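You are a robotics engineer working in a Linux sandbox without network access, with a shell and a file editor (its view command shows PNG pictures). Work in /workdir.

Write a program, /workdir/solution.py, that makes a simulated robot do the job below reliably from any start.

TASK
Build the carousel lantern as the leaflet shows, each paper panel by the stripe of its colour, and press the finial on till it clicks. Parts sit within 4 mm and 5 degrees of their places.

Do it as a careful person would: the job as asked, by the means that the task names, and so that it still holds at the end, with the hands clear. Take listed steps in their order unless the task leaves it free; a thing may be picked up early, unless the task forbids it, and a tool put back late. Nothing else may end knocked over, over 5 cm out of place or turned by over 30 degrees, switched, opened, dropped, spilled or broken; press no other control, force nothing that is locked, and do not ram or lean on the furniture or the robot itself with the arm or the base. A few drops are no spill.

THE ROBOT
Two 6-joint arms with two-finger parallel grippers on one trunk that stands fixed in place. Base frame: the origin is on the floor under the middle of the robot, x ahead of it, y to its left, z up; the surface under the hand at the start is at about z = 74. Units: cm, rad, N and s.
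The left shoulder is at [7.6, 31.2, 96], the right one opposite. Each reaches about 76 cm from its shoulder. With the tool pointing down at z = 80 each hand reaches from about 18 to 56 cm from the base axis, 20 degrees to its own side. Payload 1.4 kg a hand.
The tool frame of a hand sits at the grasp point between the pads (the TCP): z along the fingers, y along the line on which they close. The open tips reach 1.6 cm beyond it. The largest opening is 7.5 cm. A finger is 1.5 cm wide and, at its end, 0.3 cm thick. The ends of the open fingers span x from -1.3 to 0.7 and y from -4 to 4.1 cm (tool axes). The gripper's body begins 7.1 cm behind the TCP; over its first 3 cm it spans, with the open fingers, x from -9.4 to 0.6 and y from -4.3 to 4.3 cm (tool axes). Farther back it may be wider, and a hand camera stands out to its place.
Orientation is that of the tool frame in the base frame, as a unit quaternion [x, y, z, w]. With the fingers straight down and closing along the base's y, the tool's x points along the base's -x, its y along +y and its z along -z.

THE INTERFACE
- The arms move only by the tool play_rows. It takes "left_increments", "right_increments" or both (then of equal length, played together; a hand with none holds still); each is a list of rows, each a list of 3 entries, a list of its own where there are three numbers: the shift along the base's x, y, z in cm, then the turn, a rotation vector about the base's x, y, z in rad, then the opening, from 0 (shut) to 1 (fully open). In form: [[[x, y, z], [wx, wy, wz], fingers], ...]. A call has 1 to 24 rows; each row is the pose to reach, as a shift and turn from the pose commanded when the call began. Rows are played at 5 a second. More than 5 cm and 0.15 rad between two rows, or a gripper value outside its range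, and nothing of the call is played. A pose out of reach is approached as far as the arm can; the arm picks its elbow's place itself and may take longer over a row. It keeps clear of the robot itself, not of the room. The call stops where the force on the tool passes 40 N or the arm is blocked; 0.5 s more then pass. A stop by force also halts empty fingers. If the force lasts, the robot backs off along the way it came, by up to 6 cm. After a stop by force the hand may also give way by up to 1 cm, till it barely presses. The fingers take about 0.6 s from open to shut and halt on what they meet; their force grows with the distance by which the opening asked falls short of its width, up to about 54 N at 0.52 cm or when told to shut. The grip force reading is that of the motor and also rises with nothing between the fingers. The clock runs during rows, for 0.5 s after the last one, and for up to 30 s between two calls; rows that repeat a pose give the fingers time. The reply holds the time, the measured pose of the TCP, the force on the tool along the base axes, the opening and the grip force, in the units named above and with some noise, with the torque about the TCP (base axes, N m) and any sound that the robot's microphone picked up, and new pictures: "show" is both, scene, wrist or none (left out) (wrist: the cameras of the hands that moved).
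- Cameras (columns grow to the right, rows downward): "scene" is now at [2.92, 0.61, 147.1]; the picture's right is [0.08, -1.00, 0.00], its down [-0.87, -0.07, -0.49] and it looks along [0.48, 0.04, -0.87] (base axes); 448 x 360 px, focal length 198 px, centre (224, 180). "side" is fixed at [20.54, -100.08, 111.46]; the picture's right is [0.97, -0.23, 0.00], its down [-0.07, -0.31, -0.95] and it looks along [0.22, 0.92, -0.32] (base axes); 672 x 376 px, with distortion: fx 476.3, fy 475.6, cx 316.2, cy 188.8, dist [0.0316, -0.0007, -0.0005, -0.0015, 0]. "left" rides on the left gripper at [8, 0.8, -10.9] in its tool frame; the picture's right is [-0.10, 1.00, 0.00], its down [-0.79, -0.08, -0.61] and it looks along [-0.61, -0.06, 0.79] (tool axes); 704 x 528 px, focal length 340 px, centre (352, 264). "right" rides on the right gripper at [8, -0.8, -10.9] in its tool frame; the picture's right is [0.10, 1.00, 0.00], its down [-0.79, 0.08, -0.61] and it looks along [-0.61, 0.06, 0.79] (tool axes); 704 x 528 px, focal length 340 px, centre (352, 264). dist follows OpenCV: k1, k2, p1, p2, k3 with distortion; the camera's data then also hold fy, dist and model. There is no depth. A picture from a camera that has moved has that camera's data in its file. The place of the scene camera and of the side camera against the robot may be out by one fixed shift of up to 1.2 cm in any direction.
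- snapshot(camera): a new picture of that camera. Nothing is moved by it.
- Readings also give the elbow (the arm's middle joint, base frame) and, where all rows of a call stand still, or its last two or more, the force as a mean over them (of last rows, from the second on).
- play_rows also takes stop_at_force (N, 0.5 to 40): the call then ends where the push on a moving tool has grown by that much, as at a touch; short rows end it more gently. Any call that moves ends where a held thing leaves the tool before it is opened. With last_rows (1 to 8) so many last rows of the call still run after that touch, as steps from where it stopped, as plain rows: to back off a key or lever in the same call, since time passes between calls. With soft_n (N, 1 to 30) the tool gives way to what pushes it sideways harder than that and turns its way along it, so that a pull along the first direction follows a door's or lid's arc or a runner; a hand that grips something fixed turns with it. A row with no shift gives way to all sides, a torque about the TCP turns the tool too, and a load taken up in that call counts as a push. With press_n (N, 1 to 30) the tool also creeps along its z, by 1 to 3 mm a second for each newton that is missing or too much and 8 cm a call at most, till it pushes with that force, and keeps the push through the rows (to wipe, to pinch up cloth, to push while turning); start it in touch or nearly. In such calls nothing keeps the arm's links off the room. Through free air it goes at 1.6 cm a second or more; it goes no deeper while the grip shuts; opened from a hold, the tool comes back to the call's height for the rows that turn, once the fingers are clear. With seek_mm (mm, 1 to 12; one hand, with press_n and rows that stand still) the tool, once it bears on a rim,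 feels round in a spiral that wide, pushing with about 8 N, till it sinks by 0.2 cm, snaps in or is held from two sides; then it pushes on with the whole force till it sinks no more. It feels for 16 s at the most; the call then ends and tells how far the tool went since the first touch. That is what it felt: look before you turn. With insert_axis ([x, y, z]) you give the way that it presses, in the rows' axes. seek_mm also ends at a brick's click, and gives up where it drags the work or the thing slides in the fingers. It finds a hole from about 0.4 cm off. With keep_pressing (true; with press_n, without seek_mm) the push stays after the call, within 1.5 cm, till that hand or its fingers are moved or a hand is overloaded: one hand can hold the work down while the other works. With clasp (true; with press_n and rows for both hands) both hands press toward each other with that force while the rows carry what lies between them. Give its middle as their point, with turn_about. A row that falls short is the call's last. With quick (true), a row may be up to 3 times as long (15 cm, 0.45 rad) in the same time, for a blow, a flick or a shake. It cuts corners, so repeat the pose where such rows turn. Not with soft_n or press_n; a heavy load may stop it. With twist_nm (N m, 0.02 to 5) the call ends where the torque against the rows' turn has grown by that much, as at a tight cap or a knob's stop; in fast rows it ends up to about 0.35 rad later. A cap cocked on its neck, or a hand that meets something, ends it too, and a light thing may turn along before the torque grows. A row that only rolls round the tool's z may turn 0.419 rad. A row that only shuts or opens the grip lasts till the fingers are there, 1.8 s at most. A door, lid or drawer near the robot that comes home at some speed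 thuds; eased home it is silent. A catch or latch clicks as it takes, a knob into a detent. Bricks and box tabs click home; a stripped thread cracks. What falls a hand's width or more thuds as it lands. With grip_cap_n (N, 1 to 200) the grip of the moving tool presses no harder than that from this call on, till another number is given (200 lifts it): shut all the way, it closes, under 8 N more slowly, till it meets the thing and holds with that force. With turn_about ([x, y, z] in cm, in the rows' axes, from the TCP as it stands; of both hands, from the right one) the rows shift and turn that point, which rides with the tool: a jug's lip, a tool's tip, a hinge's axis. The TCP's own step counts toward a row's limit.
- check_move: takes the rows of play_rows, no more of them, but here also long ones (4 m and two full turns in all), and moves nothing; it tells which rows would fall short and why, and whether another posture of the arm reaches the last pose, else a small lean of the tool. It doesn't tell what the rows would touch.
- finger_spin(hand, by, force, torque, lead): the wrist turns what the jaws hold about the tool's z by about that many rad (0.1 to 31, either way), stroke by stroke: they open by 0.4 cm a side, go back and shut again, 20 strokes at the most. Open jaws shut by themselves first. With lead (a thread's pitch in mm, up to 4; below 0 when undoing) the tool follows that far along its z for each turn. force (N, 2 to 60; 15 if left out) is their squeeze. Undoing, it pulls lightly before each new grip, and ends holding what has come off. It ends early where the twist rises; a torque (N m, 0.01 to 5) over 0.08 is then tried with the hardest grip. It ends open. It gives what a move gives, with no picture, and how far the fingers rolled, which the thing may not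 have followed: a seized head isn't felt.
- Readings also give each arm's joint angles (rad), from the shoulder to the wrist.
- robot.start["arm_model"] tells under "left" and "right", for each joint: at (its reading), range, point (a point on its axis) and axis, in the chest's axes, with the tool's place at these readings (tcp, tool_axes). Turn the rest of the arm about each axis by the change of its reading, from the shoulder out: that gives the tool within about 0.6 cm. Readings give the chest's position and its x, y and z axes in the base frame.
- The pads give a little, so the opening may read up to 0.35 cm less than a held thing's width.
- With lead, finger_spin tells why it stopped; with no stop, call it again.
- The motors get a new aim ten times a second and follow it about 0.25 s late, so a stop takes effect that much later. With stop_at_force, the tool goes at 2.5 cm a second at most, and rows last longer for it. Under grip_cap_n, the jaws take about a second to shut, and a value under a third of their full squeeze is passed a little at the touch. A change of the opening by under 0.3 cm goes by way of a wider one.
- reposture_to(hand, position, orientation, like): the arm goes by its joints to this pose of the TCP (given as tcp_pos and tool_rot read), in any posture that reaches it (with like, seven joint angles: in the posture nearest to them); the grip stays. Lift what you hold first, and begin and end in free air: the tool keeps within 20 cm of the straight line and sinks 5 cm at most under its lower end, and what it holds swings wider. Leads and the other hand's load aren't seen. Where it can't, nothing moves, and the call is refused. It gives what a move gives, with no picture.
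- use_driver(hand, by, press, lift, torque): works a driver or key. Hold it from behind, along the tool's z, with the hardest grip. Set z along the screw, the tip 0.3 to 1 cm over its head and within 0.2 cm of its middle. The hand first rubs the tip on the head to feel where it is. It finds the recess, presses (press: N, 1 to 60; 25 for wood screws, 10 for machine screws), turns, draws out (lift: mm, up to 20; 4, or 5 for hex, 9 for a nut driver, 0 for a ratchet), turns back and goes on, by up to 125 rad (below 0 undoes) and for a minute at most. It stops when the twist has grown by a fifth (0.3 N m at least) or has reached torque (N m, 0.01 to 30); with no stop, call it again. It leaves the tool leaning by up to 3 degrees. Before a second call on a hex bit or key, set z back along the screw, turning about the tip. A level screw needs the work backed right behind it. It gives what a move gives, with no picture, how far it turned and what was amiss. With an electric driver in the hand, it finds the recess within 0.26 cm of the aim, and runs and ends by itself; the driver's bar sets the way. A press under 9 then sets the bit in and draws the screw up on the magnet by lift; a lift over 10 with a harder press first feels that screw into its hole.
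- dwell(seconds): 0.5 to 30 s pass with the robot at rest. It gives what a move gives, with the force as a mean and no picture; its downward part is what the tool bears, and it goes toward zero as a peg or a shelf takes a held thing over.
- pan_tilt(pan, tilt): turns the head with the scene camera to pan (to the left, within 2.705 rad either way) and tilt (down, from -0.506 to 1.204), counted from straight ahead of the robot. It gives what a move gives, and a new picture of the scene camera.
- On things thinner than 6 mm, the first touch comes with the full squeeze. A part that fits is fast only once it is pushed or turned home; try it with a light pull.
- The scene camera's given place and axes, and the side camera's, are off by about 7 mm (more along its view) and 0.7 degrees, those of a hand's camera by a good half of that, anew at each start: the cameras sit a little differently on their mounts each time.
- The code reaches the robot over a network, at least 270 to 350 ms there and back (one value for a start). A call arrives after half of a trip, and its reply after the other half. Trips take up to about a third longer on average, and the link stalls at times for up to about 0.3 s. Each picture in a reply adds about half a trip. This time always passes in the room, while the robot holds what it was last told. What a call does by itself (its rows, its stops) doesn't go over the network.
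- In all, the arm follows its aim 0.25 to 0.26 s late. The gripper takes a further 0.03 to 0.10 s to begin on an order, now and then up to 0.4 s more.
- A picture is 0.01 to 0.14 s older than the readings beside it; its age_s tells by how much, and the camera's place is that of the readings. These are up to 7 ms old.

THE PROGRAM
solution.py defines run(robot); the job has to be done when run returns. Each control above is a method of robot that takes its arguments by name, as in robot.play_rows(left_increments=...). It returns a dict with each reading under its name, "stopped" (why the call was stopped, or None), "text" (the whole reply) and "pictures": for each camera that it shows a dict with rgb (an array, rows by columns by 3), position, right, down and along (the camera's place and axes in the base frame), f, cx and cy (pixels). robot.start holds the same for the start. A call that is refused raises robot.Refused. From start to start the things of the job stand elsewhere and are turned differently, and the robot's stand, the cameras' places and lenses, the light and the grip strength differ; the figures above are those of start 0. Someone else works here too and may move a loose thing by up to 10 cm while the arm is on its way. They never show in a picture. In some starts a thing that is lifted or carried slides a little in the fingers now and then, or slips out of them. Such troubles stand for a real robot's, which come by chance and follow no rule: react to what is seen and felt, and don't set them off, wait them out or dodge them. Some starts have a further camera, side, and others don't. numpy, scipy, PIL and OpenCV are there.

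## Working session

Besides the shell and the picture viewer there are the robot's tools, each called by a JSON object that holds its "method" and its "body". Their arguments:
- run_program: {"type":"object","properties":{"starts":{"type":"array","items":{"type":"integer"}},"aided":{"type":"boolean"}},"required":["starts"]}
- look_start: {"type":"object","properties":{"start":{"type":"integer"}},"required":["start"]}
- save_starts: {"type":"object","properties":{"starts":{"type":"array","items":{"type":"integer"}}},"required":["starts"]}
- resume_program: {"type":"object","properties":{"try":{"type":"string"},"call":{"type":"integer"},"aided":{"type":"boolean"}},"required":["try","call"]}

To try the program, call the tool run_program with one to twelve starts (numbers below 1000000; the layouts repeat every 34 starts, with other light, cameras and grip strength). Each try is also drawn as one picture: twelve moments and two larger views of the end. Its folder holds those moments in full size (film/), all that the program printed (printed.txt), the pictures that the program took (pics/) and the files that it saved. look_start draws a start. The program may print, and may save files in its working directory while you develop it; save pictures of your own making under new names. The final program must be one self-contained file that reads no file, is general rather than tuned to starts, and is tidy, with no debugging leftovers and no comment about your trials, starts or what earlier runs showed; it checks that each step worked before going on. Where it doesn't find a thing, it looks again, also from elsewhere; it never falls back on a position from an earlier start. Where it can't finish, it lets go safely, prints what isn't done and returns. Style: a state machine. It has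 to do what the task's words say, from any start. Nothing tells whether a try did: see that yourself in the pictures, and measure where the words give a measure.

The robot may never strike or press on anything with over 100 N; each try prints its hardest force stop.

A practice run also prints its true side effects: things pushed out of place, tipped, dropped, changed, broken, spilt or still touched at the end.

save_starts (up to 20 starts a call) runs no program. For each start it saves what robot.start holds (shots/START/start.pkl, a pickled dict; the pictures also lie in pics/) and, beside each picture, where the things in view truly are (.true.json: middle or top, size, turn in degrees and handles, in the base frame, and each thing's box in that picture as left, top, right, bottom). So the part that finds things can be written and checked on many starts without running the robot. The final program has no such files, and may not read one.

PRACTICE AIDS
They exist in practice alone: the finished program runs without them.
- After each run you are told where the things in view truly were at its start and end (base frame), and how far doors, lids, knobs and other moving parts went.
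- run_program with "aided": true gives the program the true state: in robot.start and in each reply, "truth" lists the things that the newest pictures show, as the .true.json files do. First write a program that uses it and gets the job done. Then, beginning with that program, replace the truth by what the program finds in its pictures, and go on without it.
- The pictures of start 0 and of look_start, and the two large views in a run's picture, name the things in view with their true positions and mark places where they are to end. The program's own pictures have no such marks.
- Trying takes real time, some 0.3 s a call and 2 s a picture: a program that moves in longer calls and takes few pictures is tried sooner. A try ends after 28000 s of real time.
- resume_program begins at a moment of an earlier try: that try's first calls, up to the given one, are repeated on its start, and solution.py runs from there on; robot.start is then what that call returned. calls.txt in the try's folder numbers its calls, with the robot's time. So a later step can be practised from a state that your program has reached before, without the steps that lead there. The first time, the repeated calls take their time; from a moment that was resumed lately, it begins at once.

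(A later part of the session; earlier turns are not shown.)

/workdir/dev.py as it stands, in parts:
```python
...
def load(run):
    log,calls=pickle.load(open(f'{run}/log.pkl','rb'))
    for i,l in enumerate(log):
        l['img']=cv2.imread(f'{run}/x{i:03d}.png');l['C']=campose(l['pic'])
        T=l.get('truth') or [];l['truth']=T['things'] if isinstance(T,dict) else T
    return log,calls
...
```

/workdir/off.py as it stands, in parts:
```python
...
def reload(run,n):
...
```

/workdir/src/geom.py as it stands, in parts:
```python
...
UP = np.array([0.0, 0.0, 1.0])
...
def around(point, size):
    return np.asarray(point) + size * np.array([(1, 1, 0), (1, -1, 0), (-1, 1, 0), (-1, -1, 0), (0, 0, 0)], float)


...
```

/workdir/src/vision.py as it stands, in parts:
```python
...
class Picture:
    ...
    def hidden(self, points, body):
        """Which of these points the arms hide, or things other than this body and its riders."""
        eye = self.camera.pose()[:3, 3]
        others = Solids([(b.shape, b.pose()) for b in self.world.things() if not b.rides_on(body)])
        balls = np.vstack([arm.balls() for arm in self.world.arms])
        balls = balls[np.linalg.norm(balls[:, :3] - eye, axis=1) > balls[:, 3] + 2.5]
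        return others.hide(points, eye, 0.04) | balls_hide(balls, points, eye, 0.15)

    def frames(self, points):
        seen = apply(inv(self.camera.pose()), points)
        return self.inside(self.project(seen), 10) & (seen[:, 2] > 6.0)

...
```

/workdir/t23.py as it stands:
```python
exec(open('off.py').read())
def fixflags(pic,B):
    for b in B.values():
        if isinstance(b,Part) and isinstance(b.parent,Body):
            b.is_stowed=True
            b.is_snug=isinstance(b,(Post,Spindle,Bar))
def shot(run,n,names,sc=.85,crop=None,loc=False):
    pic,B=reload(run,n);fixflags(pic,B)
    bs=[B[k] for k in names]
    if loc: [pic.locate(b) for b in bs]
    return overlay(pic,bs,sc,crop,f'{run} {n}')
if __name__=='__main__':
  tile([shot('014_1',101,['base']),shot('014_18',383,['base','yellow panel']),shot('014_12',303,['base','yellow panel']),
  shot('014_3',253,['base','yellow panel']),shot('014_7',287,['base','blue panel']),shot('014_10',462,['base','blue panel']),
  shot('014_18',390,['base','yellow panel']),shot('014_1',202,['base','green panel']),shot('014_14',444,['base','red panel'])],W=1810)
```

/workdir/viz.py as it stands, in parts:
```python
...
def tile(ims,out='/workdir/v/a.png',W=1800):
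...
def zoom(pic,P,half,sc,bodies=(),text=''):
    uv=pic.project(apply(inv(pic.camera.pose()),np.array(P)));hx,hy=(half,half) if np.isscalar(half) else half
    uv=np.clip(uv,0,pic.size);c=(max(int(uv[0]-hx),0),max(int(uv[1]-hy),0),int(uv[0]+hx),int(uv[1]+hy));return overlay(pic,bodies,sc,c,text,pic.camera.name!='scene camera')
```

View /workdir/v/a.png

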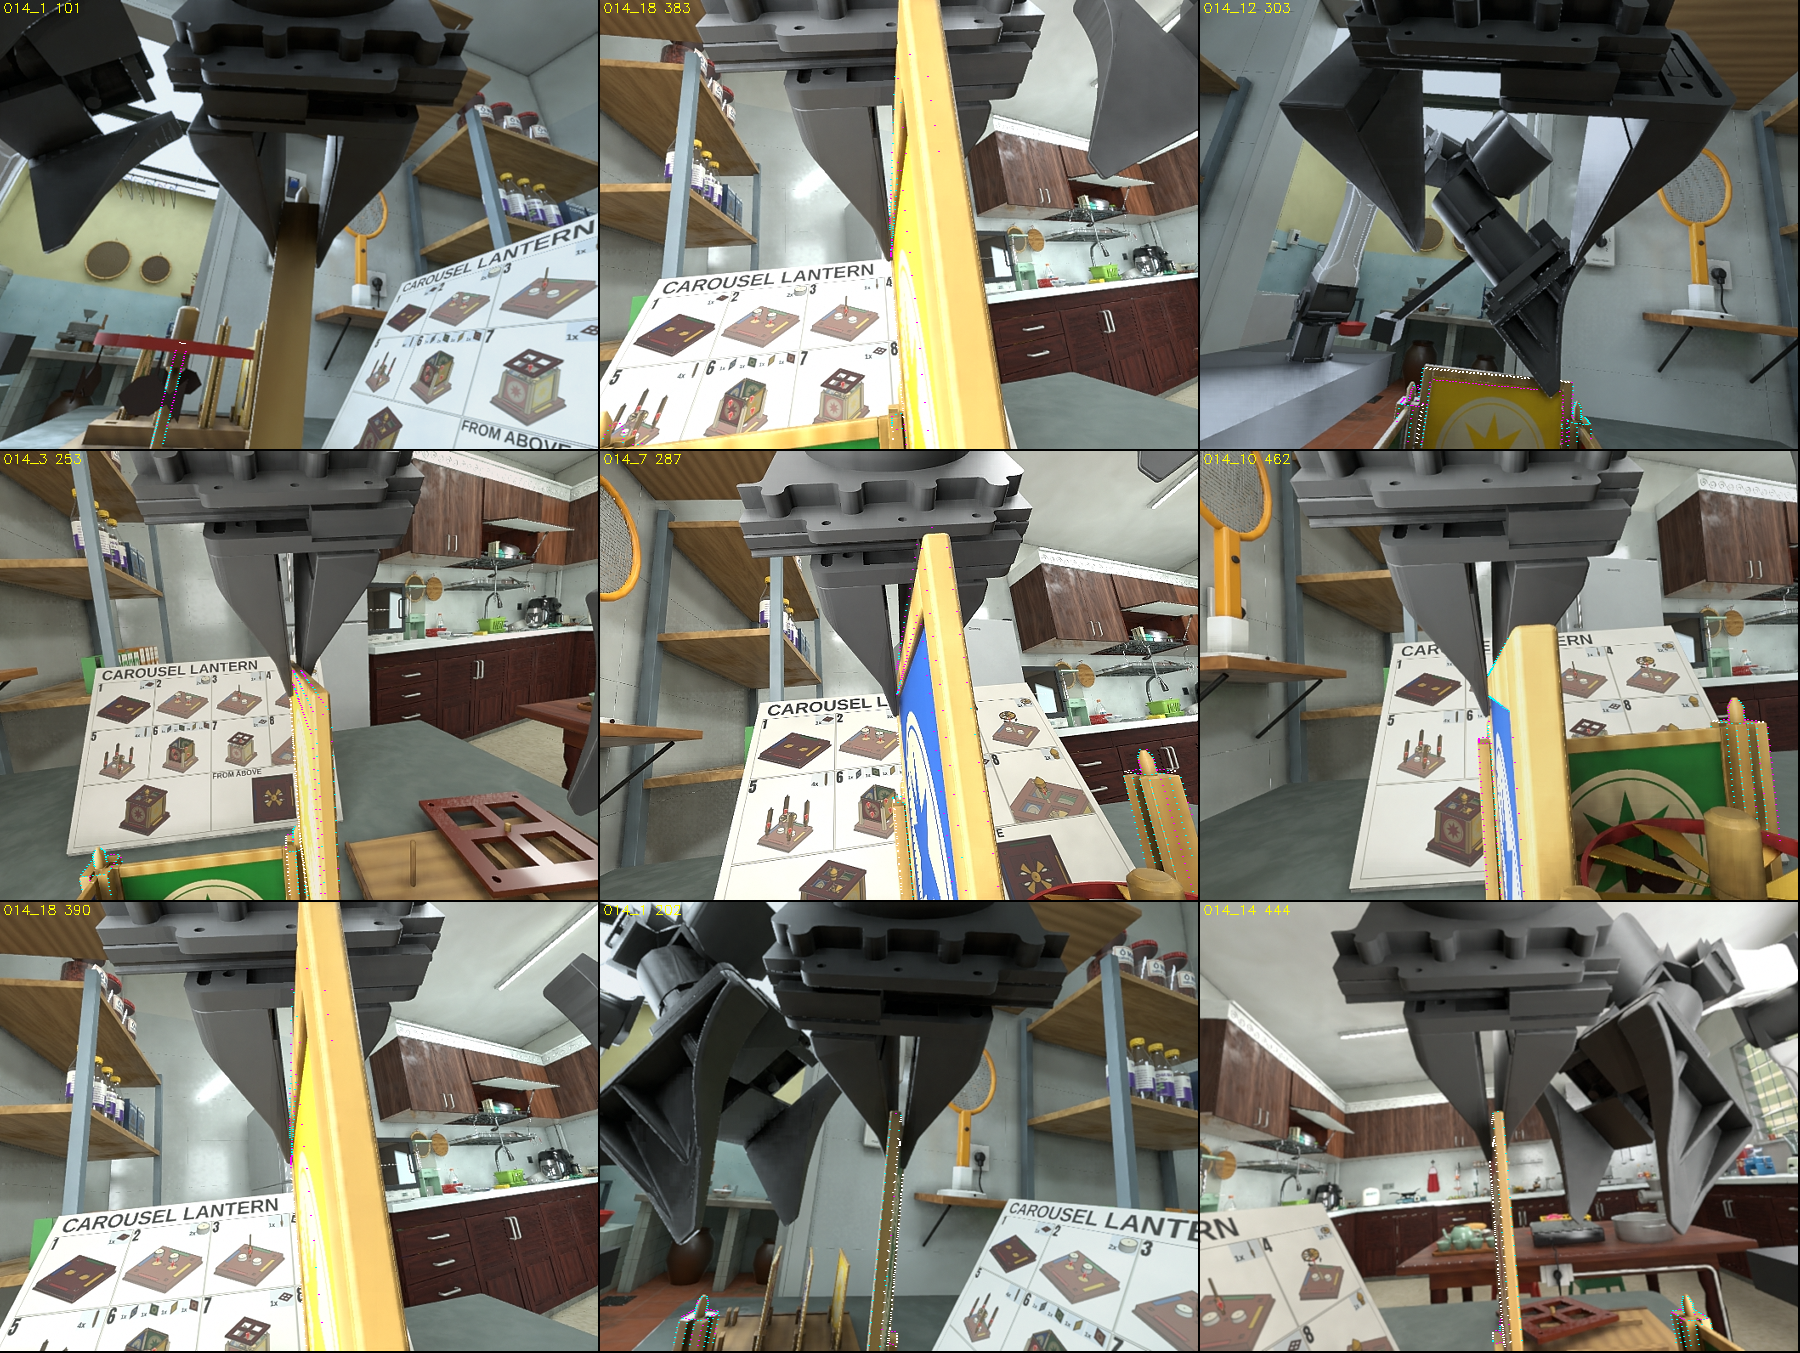

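```bash
cd /workdir; f(){ grep -vE "PIC|see |nudge|lined|guess|try |MISS" runs/014_start$1/log.txt | awk -v a="$2" -v n=$3 '$0~a{f=1} f&&c++<n' | cut -c1-210; }; echo 1; f 1 "CHECK red panel \\\\[" 50; echo; echo 23; f 23 "CHECK blue panel \\\\[" 24; echo; echo 18;  f 18 "CHECK blue panel \\\\[" 44
```

```text
1
 904 >> CHECK red panel [True, True] mm[-0.1 0.4 0.1] deg[-0.1 -0.2 0.5]
 904 == CHOOSE red panel cpu 107.19
 904 pick blue panel 3.95 left
 904 == TAKE blue panel cpu 107.30
 907   path left 4 gap 1.79 from 2.33
 928 set mm[-2.7 0.8 3.1] deg[1.0 -0.3 -1.0]
 930 grip blue panel 0.31 59.60
 934 held mm[-8.1 -0.2 -2.0] deg[-0.3 3.4 -0.5]
 934 == BRING blue panel cpu 108.96
 934 way inf inf 1
 934 == SET_DOWN blue panel cpu 109.03
 934   path left 2 gap 2.21 from 0.10
 944 == CHOOSE blue panel cpu 109.29
 944 == FIND blue panel cpu 109.29
 944 find blue panel [49.2 34.3 75. ]
 946   path left 2 gap 2.68 from 2.63
 950 == CHOOSE blue panel cpu 111.13
 950 pick blue panel inf []
 950 pick yellow panel inf []
 950 == MAKE_WAY blue panel cpu 111.26
 950 TROUBLE Trouble('no hand can bring the blue panel to its place')
 950 == RECOVER blue panel cpu 111.66
 950 == CHOOSE blue panel cpu 111.67
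 950 == FIND blue panel cpu 111.67
 950 find blue panel [49.  33.8 74.9]
 950   path left 3 gap 2.39 from 2.13
 957 == CHOOSE blue panel cpu 113.21
 957 pick blue panel inf []
 957 pick yellow panel inf []
 957 == MAKE_WAY blue panel cpu 113.33
 957   slide rack [0.  2.5 0. ] inf
 957 TROUBLE Trouble('no hand can bring the blue panel to its place')
 957 == RECOVER blue panel cpu 113.89
 957 == CHOOSE blue panel cpu 113.90
 957 == FIND blue panel cpu 113.90
 957 find blue panel [49.  33.8 74.9]
 957   path left 2 gap 2.40 from 2.45
 960 == CHOOSE blue panel cpu 114.97
 960 pick blue panel inf []
 960 pick yellow panel inf []
 960 == MAKE_WAY blue panel cpu 115.15
 960   slide rack [0.  2.5 0. ] inf
 960 TROUBLE Trouble('no hand can bring the blue panel to its place')
 960 == RECOVER blue panel cpu 115.85
 960 == CHOOSE blue panel cpu 115.85
 960 == FIND blue panel cpu 115.85
 960 find blue panel [49.  33.8 74.9]
 960   path left 2 gap 2.40 from 2.50
 965 == CHOOSE blue panel cpu 117.23
 965 pick blue panel inf []

23
1080 >> CHECK blue panel [True, True] mm[0.0 -0.5 0.2] deg[-0.2 0.1 0.2]
1080 == CHOOSE blue panel cpu 143.85
1080 pick yellow panel 5.30 left
1080 == TAKE yellow panel cpu 143.95
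1083   path left 3 gap 1.26 from 2.43
1099 set mm[-0.1 -1.5 -0.5] deg[0.2 0.0 -0.3]
1101 grip yellow panel 0.31 59.30
1104 held mm[-2.7 -0.5 -1.2] deg[-3.3 28.5 -1.5]
1104 == BRING yellow panel cpu 144.95
1104 way inf inf 1
1104 == SET_DOWN yellow panel cpu 145.04
1104   path left 3 gap 2.11 from -0.01
1118 == CHOOSE yellow panel cpu 145.36
1118 == FIND yellow panel cpu 145.36
1118 find yellow panel [49.7 37.6 74.9]
1120   path left 3 gap 2.37 from 2.63
1126     FOUND yellow panel 0.91 mm[534.8 325.9 750.3] deg[-19.6 91.4 21.0]
1126 == CHOOSE yellow panel cpu 147.29
1126 pick yellow panel inf []
1126 == MAKE_WAY yellow panel cpu 147.30
1126   slide rack [-2.  0.  0.] inf
1126   slide rack [0.  2.5 0. ] inf
1126   slide rack [-2.   2.5  0. ] inf
1126   slide rack [-4.  0.  0.] inf

18
1178 >> CHECK blue panel [True, True] mm[-0.6 -0.4 0.5] deg[-0.1 0.2 0.2]
1178 == CHOOSE blue panel cpu 149.44
1178 pick yellow panel 17.74 left
1178 == TAKE yellow panel cpu 149.75
1181   path left 2 gap 2.65 from 2.40
1188 TROUBLE Trouble('the hand does not get to the yellow panel')
1188 == RECOVER yellow panel cpu 150.10
1188 == CHOOSE yellow panel cpu 150.11
1188 pick yellow panel inf []
1188 == MAKE_WAY yellow panel cpu 150.12
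1188   slide rack [-2.  0.  0.] inf
1188   slide rack [2. 0. 0.] inf
1188   slide rack [ 0.  -2.5  0. ] inf
1188   slide rack [0.  2.5 0. ] inf
1188   slide rack [-2.  -2.5  0. ] inf
1188   slide rack [-2.   2.5  0. ] 20.44
1188   slide rack [ 2.  -2.5  0. ] inf
1188   slide rack [2.  2.5 0. ] inf
1188   slide rack [-4.  0.  0.] 19.04
1188   slide rack [-4.  -2.5  0. ] 20.49
1188   slide rack [-4.   2.5  0. ] 16.54
1188   slide rack [0. 5. 0.] inf
1188   slide rack [-2.  5.  0.] 17.72
1188   slide rack [2. 5. 0.] inf
1188   slide rack [-6.  0.  0.] 17.55
1188   slide rack [-4.  5.  0.] 16.11
1188   slide rack [-6.  -2.5  0. ] 19.24
1188   slide rack [-6.   2.5  0. ] 15.54
1188   slide rack [0.  7.5 0. ] 21.43
1188   slide rack [-2.   7.5  0. ] 10.33
1188   slide rack [2.  7.5 0. ] inf
1188   slide rack [-6.  5.  0.] 10.16
1188   slide rack [-8.  0.  0.] 16.99
1188   slide rack [-8.  -2.5  0. ] 18.04
1188   slide rack [-8.   2.5  0. ] 16.55
1188   slide rack [-4.   7.5  0. ] 8.98
1196 NOTE call 715 play_rows ["left hand out of reach, approached as far as the arm can: row 1 (row 1: the arm can't take that pose from this posture; short by 0.0 cm and 0.052 rad)"] None
1198   path left 3 gap 2.68 from 3.36
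1209 set mm[-0.4 0.6 0.3] deg[-0.5 -0.3 0.1]
1211 grip rack's bar 3.18 57.30
1216 dragged rack mm[3.6 -8.1 0.0] deg[-0.0 0.0 -2.2] [ 4.5 -2.5 -4.9]
1219 dragged rack mm[-0.1 0.1 0.0] deg[-0.0 0.0 -2.3] [ 4.4 -2.8 -5.6]
1224 == CHOOSE yellow panel cpu 156.92
1224 pick yellow panel 2.87 left
```

```bash
cd /workdir; f(){ grep -vE "PIC|see |nudge|lined|guess|try |MISS|path " runs/014_start$1/log.txt | awk -v a="$2" -v n=$3 '$0~a{f=1} f&&c++<n' | cut -c1-170; }; echo 10; f 10 "CHECK post 4 \\\\[" 42; echo; echo 5; f 5 "CHECK post 4 \\\\[" 28; echo 7; f 7 "CHECK carousel \\\\[" 32; echo 10;  f 10 "== CHOOSE" 36
```

```text
10
1259 >> CHECK post 4 [True, True] mm[-0.3 0.2 -0.2] deg[0.1 -0.1 0.5]
1259 == CHOOSE post 4 cpu 134.72
1259 pick green panel 14.62 right
1259 == TAKE green panel cpu 135.04
1286 set mm[-1.4 -0.8 0.2] deg[-0.3 -0.9 0.0]
1288 grip green panel 0.31 53.90
1291 held mm[0.1 0.4 -0.0] deg[0.2 -0.8 0.4]
1291 == BRING green panel cpu 136.92
1291 way inf 15.78 5
1291 == PASS_ON green panel cpu 136.97
1314 set mm[1.4 1.4 -3.9] deg[-0.8 1.1 0.0]
1316 grip green panel 0.29 54.30
1320 held mm[2.3 -0.0 -5.5] deg[-0.6 3.3 -0.3]
1320 == BRING green panel cpu 137.86
1320 way inf 20.03 5
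1320 == PASS_ON green panel cpu 138.06
1336 set mm[1.1 0.7 0.9] deg[-0.1 -2.1 0.3]
1338 grip green panel 0.30 53.80
1343 held mm[0.8 0.3 1.0] deg[0.1 -0.8 0.4]
1343 == BRING green panel cpu 138.69
1343 way inf 16.56 5
1343 == PASS_ON green panel cpu 138.73
1356 set mm[0.4 -0.5 0.5] deg[0.8 0.8 -0.4]
1358 grip green panel 0.29 54.20
1362 held mm[1.1 0.0 -1.2] deg[-0.5 3.2 -0.2]
1362 == BRING green panel cpu 139.69
1362 way inf 21.20 5
1362 == PASS_ON green panel cpu 139.82
1384 set mm[1.5 0.1 2.4] deg[-0.1 0.2 -0.1]
1386 grip green panel 0.27 54.80
1391 held mm[2.9 0.3 3.5] deg[0.1 0.1 0.4]
1391 == BRING green panel cpu 140.53
1391 way inf 13.00 5
1391 == PASS_ON green panel cpu 140.58
1408 set mm[-4.1 -0.8 -1.9] deg[-0.2 -0.5 1.0]
1410 grip green panel 0.30 54.00
1414 held mm[-4.5 1.2 -2.4] deg[-1.8 0.1 -0.7]
1414 == BRING green panel cpu 141.15
1414 way 2.69 2.69 1
1429 == FIT green panel cpu 143.36
1444 >> FIT plain green panel mm[1.0 -0.7 1.7] deg[0.3 0.7 0.2] [ 0.1 13.2]
1447 == FIT green panel cpu 144.41

5
 831 >> CHECK post 4 [True, True] mm[0.2 -0.3 -0.0] deg[-0.0 -0.2 -0.6]
 831 == CHOOSE post 4 cpu 88.02
 831 pick green panel 12.50 left
 831 == TAKE green panel cpu 88.24
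 845 set mm[0.2 -0.4 0.1] deg[0.1 -0.3 -0.1]
 847 grip green panel 0.28 56.10
 850 held mm[-1.2 0.4 -0.2] deg[0.4 -2.7 0.1]
 850 == BRING green panel cpu 89.04
 850 way inf 10.99 5
 850 == PASS_ON green panel cpu 89.10
 875 set mm[5.1 -1.2 2.7] deg[-0.3 0.6 0.5]
 876 grip green panel 0.28 55.80
 881 held mm[5.5 0.1 3.5] deg[0.2 -2.2 0.2]
 881 == BRING green panel cpu 90.18
 881 way inf 18.08 5
 881 == PASS_ON green panel cpu 90.32
 897 set mm[-0.7 0.7 0.8] deg[0.5 -0.5 -0.4]
 899 grip green panel 0.32 55.70
 904 held mm[3.4 -2.5 -0.3] deg[-1.1 6.9 -0.5]
 904 == BRING green panel cpu 91.12
 904 way inf 14.47 5
 904 == PASS_ON green panel cpu 91.19
 922 set mm[-1.0 -0.8 -0.5] deg[-0.2 5.4 0.6]
 923 grip green panel 0.28 56.30
 928 held mm[-1.9 0.3 -0.9] deg[0.0 7.0 0.2]
 928 == BRING green panel cpu 92.06
 928 way 4.76 4.76 1
 945 == FIT green panel cpu 94.18
7
 481 >> CHECK carousel [True, True] mm[0.2 -0.2 1.1] deg[0.1 0.1 -0.0]
 481 == CHOOSE carousel cpu 77.87
 481 pick post 1 19.97 left
 481 == TAKE post 1 cpu 78.31
 496 set mm[0.2 -0.0 -0.7] deg[0.1 0.3 0.3]
 498 grip post 1 1.73 51.90
 501 held mm[-0.6 -0.3 0.1] deg[-0.2 2.5 0.3]
 501 == BRING post 1 cpu 79.10
 501 way inf inf 1
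 501 == SET_DOWN post 1 cpu 79.31
 524 == CHOOSE post 1 cpu 80.51
 524 == FIND post 1 cpu 80.51
 524 find post 1 [34.8 15.  75.5]
 536 == CHOOSE post 1 cpu 82.88
 536 pick post 1 15.85 left
 536 == TAKE post 1 cpu 83.28
 551 set mm[2.6 1.2 -2.0] deg[0.2 1.7 -0.4]
 553 grip post 1 1.69 51.40
 556 held mm[2.9 0.1 -14.6] deg[-0.0 1.8 -0.3]
 556 == BRING post 1 cpu 83.96
 556 way inf 9.36 5
 556 == PASS_ON post 1 cpu 84.12
 577 set mm[-0.5 -1.0 0.3] deg[0.9 -0.1 -0.3]
 578 grip post 1 1.75 51.60
 582 held mm[-0.5 0.1 0.3] deg[0.9 2.8 -0.2]
 582 == BRING post 1 cpu 85.46
 582 way 0.00 0.00 1
 599 == FIT post 1 cpu 87.41
 607 >> FIT stir post 1 mm[1.5 1.1 -5.1] deg[0.3 -1.4 -0.3] [0.2 1.5]
 607 == SEAT post 1 cpu 88.17
 610 >> SEAT post 1 mm[0.2 -0.3 -3.2] deg[-0.1 -0.2 0.1] 0.04 -0.32 [5.6 0.6 0. ]
 610 == RELEASE post 1 cpu 88.47
10
  77 == CHOOSE None cpu 28.04
  77 == FIND tea light 1 cpu 28.04
  91 find tea light 2 [41.  18.6 74.8]
 111     FOUND tea light 2 0.82 mm[366.0 415.9 740.0] deg[0.0 -0.0 3.7]
 111 == CHOOSE tea light 1 cpu 37.68
 111 pick tea light 1 1.16 right
 111 == TAKE tea light 1 cpu 42.24
 131 set mm[1.3 0.5 -0.6] deg[0.0 0.4 0.1]
 134 grip tea light 1 3.45 26.30
 137 held mm[0.5 -0.6 3.5] deg[-0.7 -2.0 1.0]
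 137 == BRING tea light 1 cpu 43.15
 137 way inf inf 1
 137 == SET_DOWN tea light 1 cpu 44.00
 156 == CHOOSE tea light 1 cpu 44.82
 156 == FIND tea light 1 cpu 44.82
 156 find tea light 1 [ 52.9 -27.   75.2]
 163 == CHOOSE tea light 1 cpu 46.29
 163 pick tea light 1 1.16 right
 163 == TAKE tea light 1 cpu 50.03
 176 set mm[-0.1 0.1 -1.2] deg[0.2 -0.2 0.8]
 180 grip tea light 1 3.49 26.80
 182 held mm[-2.2 -0.2 -0.8] deg[1.5 0.5 -0.1]
 182 == BRING tea light 1 cpu 50.69
 182 way 0.81 0.81 1
 198 == FIT tea light 1 cpu 53.36
 208 >> FIT plain tea light 1 mm[-0.3 0.6 -0.6] deg[0.5 0.5 -2.4] [0.1 0.5]
 212 == FIT tea light 1 cpu 54.18
 222 >> FIT stir tea light 1 mm[0.6 0.5 -4.2] deg[0.5 0.4 -2.9] [0.1 0.2]
 222 == SEAT tea light 1 cpu 55.01
 225 >> SEAT tea light 1 mm[-0.0 0.1 1.1] deg[0.0 0.0 0.1] 0.01 0.11 [7.6 4.5 2. ]
 225 == RELEASE tea light 1 cpu 55.29
 232 == CHECK tea light 1 cpu 55.30
 232 >> CHECK tea light 1 [True, True] mm[-0.8 -1.0 0.2] deg[-0.7 0.0 -0.0]
 232 == CHOOSE tea light 1 cpu 55.78
 232 pick tea light 2 1.97 left
 232 == TAKE tea light 2 cpu 57.20
```

```bash
cd /workdir; cat src/truth.py | head -30; python - <<'E'
import json,glob
for n in range(34):
    T={}
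    for f in glob.glob(f'shots/{n}/pics/*.true.json'):
        d=json.load(open(f))
        L=d if isinstance(d,list) else d.get('things',d)
        for t in L: T[t['name']]=t
    if n==0: print(T.keys(), T.get('finial'))
    s=''
    for k in T:
        if any(w in k for w in ('finial','light','base','rack','tray','carousel','frame')):
            t=T[k];p=t.get('middle') or t.get('top')
            s+=' %s(%.0f,%.0f,%.1f)'%(k.split()[-1][:4],*p)
    print(n,s)
E
```

```text
def kit_from_truth(rig,things):
    kit=Kit(rig);w=rig.world;g=lambda n:[t for t in things if t['name']==n];flat=[.1,.1,.005,1e-4,1e-4,.01]
    P=lambda t,z,dy=90:pose([*t['centre'][:2],z],rot_z((t['yaw']+dy)*DEGREE))
    w.put(kit.base,P(g('lantern base')[0],BASE_TOP),flat)
    ps=sorted(g('grooved post'),key=lambda t:t['centre'][0]);sp=g('bamboo spindle')[0];R=P(dict(sp,yaw=ps[0]['yaw']),BOARD_TOP)@pose([-8.7,11.5,0]);w.put(kit.rack,R,flat)
    tx,ty=round((R[0,3]-1.5)/5)*5+21,round((R[1,3]+.5)/5)*5-32
    w.put(kit.table,pose([tx,ty,74]),[.3,.3,0,0,0,.003]);w.put(kit.leaflet,pose([tx+1,ty+2,74],rot_y(.5)),[1,1,0,0,0,.03])
    for b,t in zip(kit.lights,g('tea light')):
        T=P(t,t['centre'][2]-.9)
        if t['tilt']>8:
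            u=inv(R)[:3,:3]@(T[:3,3]-R[:3,3]);u=np.sign(u)*(abs(u/[12.5,16.5,99])==abs(u/[12.5,16.5,99]).max());T=pose(t['centre'],rot(np.cross(UP,R[:3,:3]@u)*t['tilt']*DEGREE))@pose([0,0,-.9])
        w.put(b,T,[.2,.2,.1,.003+t['tilt']*.012,.003+t['tilt']*.012,.001])
        if t['centre'][2]>75.65: w.attach(b,kit.rack)
    for t in g('carp carousel'): w.put(kit.carousel,P(t,t['centre'][2]+.67),[.2,.2,.3,.06,.06,.001])
    for t in g('top frame'): w.put(kit.frame,P(t,t['centre'][2]-.9),[.2,.2,.2,.04,.04,.02])
    for t in g('lotus finial'): w.put(kit.finial,P(t,t['centre'][2]-2) if t['tilt']<45 else pose(t['centre'],rot_z(t['yaw']*DEGREE)@rot_y(1.57))@pose([0,0,-2]),[.2,.2,.1,.005,.005,.001])
    tr=[t for t in g('bamboo board') if t['centre'][1]<0];w.put(kit.tray,P(tr[0],BOARD_TOP) if tr else pose([tx-19.5,ty-31,BOARD_TOP]),[.5,.5,.01,1e-4,1e-4,.03])
    return kit
dict_keys(['lantern base', 'grooved post', 'green paper panel', 'red paper panel', 'blue paper panel', 'yellow paper panel', 'tea light', 'bamboo spindle', 'carp carousel', 'top frame', 'lotus finial', 'bamboo board']) NoneTraceback (most recent call last):
  File "<stdin>", line 13, in <module>
TypeError: Value after * must be an iterable, not NoneType
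```

```bash
cd /workdir; python - <<'E'
import json,glob
for n in range(34):
    T={}
    for f in glob.glob(f'shots/{n}/pics/*.true.json'):
        d=json.load(open(f))
        L=d if isinstance(d,list) else d.get('things',d)
        for t in L: T[t['name'],round(t['centre'][0]),round(t['centre'][1])]=t
    s=''
    for k in sorted(T):
        if any(w in k[0] for w in ('finial','light','base','spindle','carousel','frame')):
            t=T[k];p=t['centre']
            s+=' %s(%.0f,%.0f,%.1f%s)'%(k[0].split()[-1][:4],*p,' t%.0f'%t['tilt'] if t['tilt']>8 else (' y%.0f'%t['yaw'] if 'base' in k[0] else ''))
    print(n,s)
E
for s in 18 23; do grep -E "finial" runs/014_start$s/log.txt | head -60 | cut -c1-170 | grep -vE "\[\]" | head -12; grep -A3 "guess finial \[(" runs/014_start$s/log.txt | grep try | head; done
```

```text
0  spin(50,8,80.4) caro(41,-30,77.6) base(43,-11,75.4 y-94) fini(28,-21,76.0) ligh(24,23,74.9) ligh(55,20,75.3 t17) fram(49,-48,76.6)
1  spin(55,13,80.4) caro(51,-28,79.9) base(45,-6,75.4 y-109) fini(41,-31,76.8) ligh(29,-10,74.9) ligh(44,15,75.7) fram(47,-49,76.6)
2  spin(51,19,80.4) caro(43,-24,79.9) base(42,-3,75.4 y87) fini(31,-20,76.8) ligh(25,42,74.9) ligh(32,16,75.7) fram(43,-44,76.6)
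3  spin(50,18,80.4) caro(46,-24,79.9) base(32,-2,75.4 y-97) fini(29,-28,76.8) ligh(26,21,74.9) ligh(54,8,74.9) fram(49,-40,76.6)
4  spin(55,18,80.4) caro(49,-24,79.9) base(46,-0,75.4 y84) fini(34,-28,76.8) ligh(30,24,74.9) ligh(43,18,75.7) fram(45,-49,76.3)
5  spin(55,18,80.4) caro(53,-24,79.9) base(49,-3,75.4 y-97) fini(31,-22,76.0) ligh(30,48,74.9) ligh(31,20,74.9) fram(55,-47,76.5)
6  spin(55,13,80.4) caro(54,-23,77.2) base(42,-4,75.4 y90) fini(35,-26,76.8) ligh(32,22,74.9) ligh(72,18,74.9) fram(47,-50,76.6)
7  spin(55,3,80.4) caro(43,-38,77.6) base(46,-18,75.4 y-93) fini(30,-37,76.0) ligh(29,17,74.9) ligh(36,36,74.9) fram(49,-59,76.6)
8  spin(60,8,80.4) caro(50,-34,77.6) base(52,-10,75.4 y-88) fini(38,-18,76.0) ligh(34,-3,74.9) ligh(44,43,74.9) fram(53,-55,76.6)
9  spin(50,13,80.4) caro(46,-29,79.9) base(36,-8,75.4 y164) fini(31,-23,76.8) ligh(25,34,74.9) ligh(29,28,75.7) fram(34,-50,76.6)
10  spin(55,8,80.4) caro(48,-33,79.9) base(48,-10,75.4 y-88) fini(33,-22,76.0) ligh(30,-15,74.9) ligh(38,41,74.9) fram(44,-54,76.6)
11  spin(50,8,80.4) caro(52,-34,77.6) base(43,-10,75.4 y-99) fini(31,-34,76.8) ligh(28,16,75.4 t21) ligh(57,20,74.9) fram(36,-53,76.6)
12  spin(55,18,80.4) caro(52,-23,79.9) base(40,-2,75.4 y93) fini(37,-27,76.8) ligh(30,20,74.9) ligh(31,31,74.9) fram(52,-42,76.6)
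13  spin(60,18,80.4) caro(56,-24,79.9) base(45,-3,75.4 y-103) fini(47,-27,76.8) ligh(47,19,75.7) ligh(66,4,74.9) fram(51,-48,76.4)
14  spin(55,18,80.4) caro(49,-22,79.9) base(50,-2,75.4 y97) fini(35,-20,76.8) ligh(34,6,74.9) ligh(61,36,75.6 t27) fram(52,-47,76.4)
15  spin(55,13,80.4) caro(56,-27,77.8) base(50,-6,75.4 y-89) fini(39,-20,76.0) ligh(31,13,74.9) ligh(32,-10,74.9) fram(46,-48,76.6)
16  spin(50,23,80.4) caro(51,-9,77.2) base(34,3,75.4 y88) fini(33,-21,76.8) ligh(25,30,74.9) ligh(26,18,74.9) fram(37,-36,76.6)
17  spin(55,8,80.4) caro(50,-32,79.9) base(40,-12,75.4 y-166) fini(36,-31,76.8) ligh(30,13,74.9) ligh(56,-15,74.9) fram(38,-49,76.6)
18  spin(55,13,80.4) caro(44,-28,77.6) base(49,-8,75.4 y-99) fini(28,-26,75.4 t90) ligh(30,8,74.9) ligh(33,-15,74.9) fram(45,-50,76.6)
19  spin(57,10,80.4) caro(50,-35,79.9) base(41,-14,75.4 y177) fini(35,-35,76.8) ligh(33,17,75.4 t18) ligh(64,15,74.9) fram(49,-58,76.4)
20  spin(50,8,80.4) caro(46,-33,79.9) base(44,-14,75.4 y-94) fini(25,-30,76.0) ligh(25,-18,74.9) ligh(25,26,74.9) fram(39,-54,76.6)
21  spin(45,18,80.4) caro(43,-23,79.9) base(33,-2,75.4 y-70) fini(21,-20,76.0) ligh(20,31,74.9) ligh(60,42,74.9) fram(37,-49,76.2)
22  spin(55,13,80.4) caro(53,-24,77.8) base(49,-5,75.4 y-85) fini(44,-22,76.8) ligh(30,19,74.9) ligh(74,38,74.9) fram(51,-50,76.3)
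23  spin(50,18,80.4) caro(44,-23,79.9) base(42,-0,75.4 y-81) fini(30,-13,75.4 t90) ligh(24,-12,74.9) ligh(26,21,74.9) fram(41,-46,76.5)
24  spin(60,3,80.4) caro(47,-42,77.6) base(53,-17,75.4 y-106) fini(38,-39,76.8) ligh(46,37,74.9) ligh(70,20,74.9) fram(46,-62,76.5)
25  spin(50,13,80.4) caro(44,-28,79.9) base(44,-8,75.4 y-84) fini(34,-24,76.8) ligh(22,26,74.9) ligh(24,12,74.9) fram(37,-50,76.5)
26  spin(60,18,80.4) caro(54,-23,79.9) base(48,-4,75.4 y-92) fini(43,-30,76.8) ligh(36,13,74.9) ligh(71,28,74.9) fram(53,-47,76.5)
27  spin(50,8,80.4) caro(41,-32,77.8) base(33,-10,75.4 y-178) fini(26,-25,76.0) ligh(32,40,74.9) ligh(60,16,74.9) fram(49,-55,76.6)
28  spin(54,8,80.4) caro(47,-32,79.9) base(45,-12,75.4 y92) fini(32,-31,76.8) ligh(30,-20,74.9) ligh(33,27,75.6 t27) fram(39,-52,76.6)
29  spin(55,3,80.4) caro(51,-38,79.9) base(47,-16,75.4 y-96) fini(31,-23,76.0) ligh(39,2,75.7) ligh(62,15,74.9) fram(50,-58,76.6)
30  spin(60,18,80.4) caro(53,-24,79.9) base(55,-3,75.4 y-100) fini(44,-19,76.8) ligh(36,-3,74.9) ligh(36,18,74.9) fram(44,-40,76.6)
31  spin(55,13,80.4) caro(52,-28,79.9) base(49,-7,75.4 y88) fini(31,-18,76.0) ligh(30,30,74.9) ligh(33,-2,74.9) fram(53,-51,76.5)
32  spin(50,8,80.4) caro(43,-31,77.6) base(42,-10,75.4 y-88) fini(26,-21,76.0) ligh(25,28,74.9) ligh(37,9,75.7) fram(39,-51,76.6)
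33  spin(55,13,80.4) caro(46,-26,77.8) base(44,-6,75.4 y-81) fini(30,-31,76.0) ligh(28,16,74.9) ligh(66,24,74.9) fram(42,-45,76.6)
  24     guess finial [(0.49, 29.0, -24.0)]
  24     guess finial [(0.54, 27.0, -25.0), (0.51, 29.0, -22.0), (0.42, 30.0, -26.0), (0.31, 32.0, -23.0)]
  29     guess finial [(0.42, 31.0, -21.0), (0.35, 29.0, -24.0)]
  29     guess finial [(0.5, 29.0, -25.0), (0.5, 31.0, -22.0), (0.37, 27.0, -23.0), (0.32, 32.0, -25.0)]
  55     guess finial [(0.46, 55.0, 37.0)]
  55     guess finial [(0.34, 53.0, 34.0)]
  79     guess finial [(0.76, 66.0, 33.0), (0.72, 66.0, 43.0), (0.66, 52.0, -17.0), (0.64, 63.0, 31.0)]
  79     guess finial [(0.78, 65.0, 31.0), (0.77, 68.0, 35.0), (0.74, 67.0, 40.0), (0.72, 61.0, 31.0)]
  79     guess finial [(0.76, 66.0, 33.0), (0.72, 66.0, 43.0), (0.66, 52.0, -17.0), (0.64, 63.0, 31.0)]
  79     guess finial [(0.78, 65.0, 31.0), (0.77, 68.0, 35.0), (0.74, 67.0, 40.0), (0.72, 61.0, 31.0)]
  79 find finial [65.  31.4 75.3]
  96 find finial [68.2 34.6 75.3]
  24       try [ 27.4 -24.6  75.3] 90.00 0.29 0.57
  24       try [ 29.  -22.2  75.3] 90.00 0.32 0.36
  24       try [ 29.  -23.8  74. ] 0.00 0.40 0.42
  29       try [ 29.  -25.4  75.3] 90.00 0.48 0.10
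  29       try [ 30.6 -22.2  75.3] 90.00 0.61 0.32
  29       try [ 30.6 -21.4  74. ] 0.00 0.34 0.25
  55       try [55.4 37.  74.8] 0.00 0.00 0.00
  55       try [53.  33.8 76.2] 90.00 0.00 0.00
  79       try [65.  31.4 75.3] 90.00 0.00 0.00
  79       try [68.2 34.6 75.3] 90.00 0.00 0.00
  23     guess finial [(0.69, 28.0, -13.0)]
  23     guess finial [(0.72, 30.0, -14.0), (0.7, 27.0, -12.0), (0.61, 31.0, -12.0), (0.59, 26.0, -15.0)]
  28     guess finial [(0.66, 29.0, -13.0)]
  28     guess finial [(0.73, 30.0, -12.0), (0.71, 27.0, -15.0), (0.56, 26.0, -13.0), (0.49, 31.0, -14.0)]
  33     guess finial [(0.7, 28.0, -13.0)]
  33     guess finial [(0.75, 28.0, -13.0), (0.71, 27.0, -16.0), (0.62, 31.0, -14.0), (0.51, 31.0, -11.0)]
  44     guess finial [(0.33, 50.0, 32.0)]
  44     guess finial [(0.3, 48.0, -19.0)]
  54     guess finial [(0.38, 31.0, -10.0), (0.3, 53.0, -21.0)]
  74     guess finial [(0.51, 27.0, -13.0), (0.34, 48.0, 33.0), (0.27, 59.0, 52.0), (0.25, 40.0, -10.0)]
  74     guess finial [(0.54, 57.0, 54.0), (0.49, 54.0, 51.0), (0.47, 30.0, -15.0), (0.47, 27.0, -15.0)]
  74     guess finial [(0.51, 27.0, -13.0), (0.34, 48.0, 33.0), (0.27, 59.0, 52.0), (0.25, 40.0, -10.0)]
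  23       try [ 29.8 -14.2  75.3] 90.00 0.44 0.70
  23       try [ 27.4 -11.8  75.3] 90.00 0.40 0.58
  23       try [ 28.2 -12.6  74. ] 0.00 0.36 0.47
  28       try [ 29.8 -11.8  75.3] 90.00 0.49 0.78
  28       try [ 27.4 -15.   75.3] 90.00 0.42 0.69
  28       try [ 29.  -12.6  74. ] 0.00 0.50 0.64
  33       try [ 28.2 -12.6  75.3] 90.00 0.35 0.47
  33       try [ 27.4 -15.8  75.3] 90.00 0.21 0.66
  33       try [ 28.2 -13.4  74. ] 0.00 0.22 0.54
  44       try [49.8 32.2 74.8] 0.00 0.00 0.00
```

```bash
cd /workdir; export OMP_NUM_THREADS=1 OPENBLAS_NUM_THREADS=1; grep -h "PIC" runs/014_start18/log.txt | head -9; grep -h "PIC" runs/014_start23/log.txt | head -9; grep -h -A0 "lotus finial" -r shots/18/pics/*scene*.json shots/23/pics/*scene*.json >/dev/null; python - <<'E'
import json,glob
for n in (18,23):
    d=json.load(open(glob.glob(f'shots/{n}/pics/*scene.true.json')[0]))
    L=d if isinstance(d,list) else d.get('things',d)
    print([t for t in L if 'finial' in t['name']])
E
cat > t24.py <<'E'
exec(open('t23.py').read().split("if __name__")[0])
ims=[]
for run,ns,P in (('014_18',(1,2,3,4,5,6,7),(28,-26,75.4)),('014_23',(1,2,3,4,5,6,7),(30,-13,75.4))):
  for n in ns:
    pic,B=reload(run,n)
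    if pic.frames(np.array([P]))[0]: ims.append(zoom(pic,P,45,4,[],f'{run} {n}'))
tile(ims,W=1810)
E
python t24.py
```

```text
   9   PIC 1 scene call 4
  24   PIC 2 left call 7
  29   PIC 3 left call 9
  34   PIC 4 left call 11
  45   PIC 5 right call 14
  50   PIC 6 right call 16
  55   PIC 7 right call 18
  64   PIC 8 left call 21
  79   PIC 9 scene call 26
  10   PIC 1 scene call 4
  23   PIC 2 left call 7
  28   PIC 3 left call 9
  33   PIC 4 left call 11
  44   PIC 5 right call 14
  49   PIC 6 right call 16
  54   PIC 7 right call 18
  63   PIC 8 left call 21
  74   PIC 9 scene call 25
[{'name': 'lotus finial', 'centre': [28.3, -25.6, 75.4], 'size': [2.8, 2.8, 4.0], 'yaw': 90.0, 'tilt': 90, 'foot_top_z': [73.4, 77.3], 'box': [296, 191, 303, 202]}]
[{'name': 'lotus finial', 'centre': [29.6, -13.1, 75.4], 'size': [2.8, 2.8, 4.0], 'yaw': -9.0, 'tilt': 90, 'foot_top_z': [73.4, 77.3], 'box': [242, 215, 252, 222]}]
```

View /workdir/v/a.png

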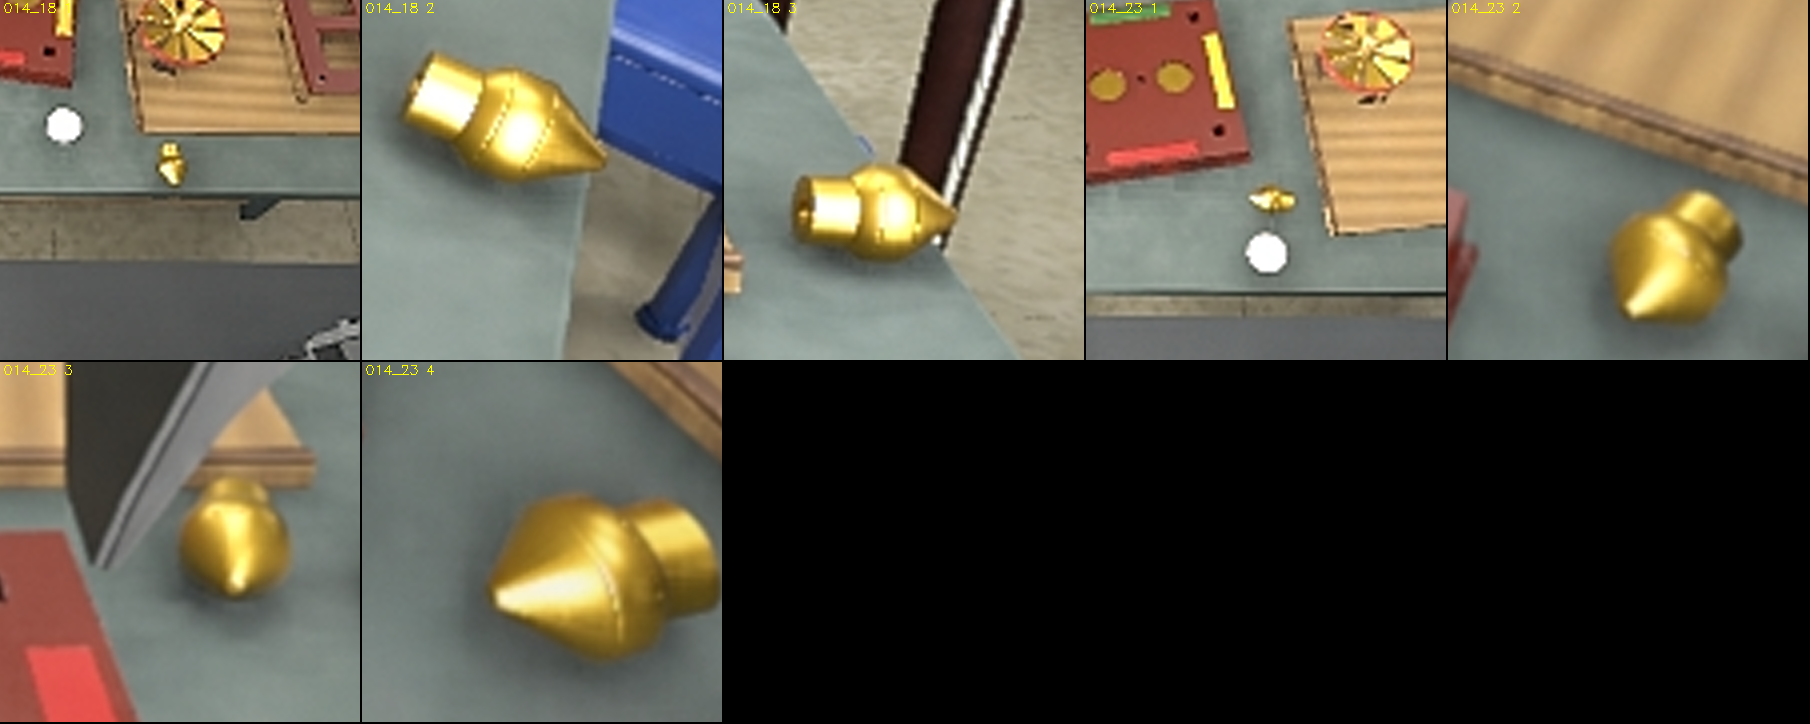

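```bash
cd /workdir; export OMP_NUM_THREADS=1 OPENBLAS_NUM_THREADS=1; grep -E "find |== " runs/014_start14/log.txt | head -28 | cut -c1-100
cat > t24.py <<'E'
exec(open('t23.py').read().split("if __name__")[0])
ims=[];P=np.array([60.6,36.5,75.8])
for n in range(1,60):
    pic,B=reload('014_14',n)
    if pic.frames(np.array([P]))[0] and not pic.hidden(around(P,.8)+UP*.5,B['tea light 2']).all(): ims.append(zoom(pic,P,45,3,[],f'{n}'))
tile(ims[:18],W=1700)
E
python t24.py
```

```text
   0 == SURVEY None cpu 0.95
  63 == CHOOSE None cpu 16.76
  63 == FIND tea light 1 cpu 16.76
  73 find tea light 2 [41.   1.  75.5]
  84 find tea light 2 [45.  -3.  75.5]
  98 find tea light 2 [45.   5.  75.5]
 108 find tea light 2 [49.   1.  75.5]
 112 find tea light 2 [49.  -7.  75.5]
 122 find tea light 2 [ 45.  -11.   75.5]
 127 find tea light 2 [53.  -3.  75.5]
 132 find tea light 2 [53.   5.  75.5]
 142 find tea light 2 [57.   1.  75.5]
 147 find tea light 2 [57.  -7.  75.5]
 158 find tea light 2 [29.  17.  75.5]
 164 find tea light 2 [ 29.  -19.   75.5]
 169 find tea light 2 [ 41.  -23.   75.5]
 173 find tea light 2 [ 49.  -23.   75.5]
 178 find tea light 2 [41.  25.  75.5]
 186 find tea light 2 [57.  21.  75.5]
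 193 == RECOVER tea light 1 cpu 47.63
 193 == CHOOSE tea light 1 cpu 47.64
 193 == FIND tea light 1 cpu 47.64
 210 find tea light 2 [41.   1.  75.5]
 222 find tea light 2 [45.  -3.  75.5]
 235 find tea light 2 [45.   5.  75.5]
 245 find tea light 2 [41.  -7.  75.5]
 251 find tea light 2 [49.   1.  75.5]
 259 find tea light 2 [49.  -7.  75.5]
```

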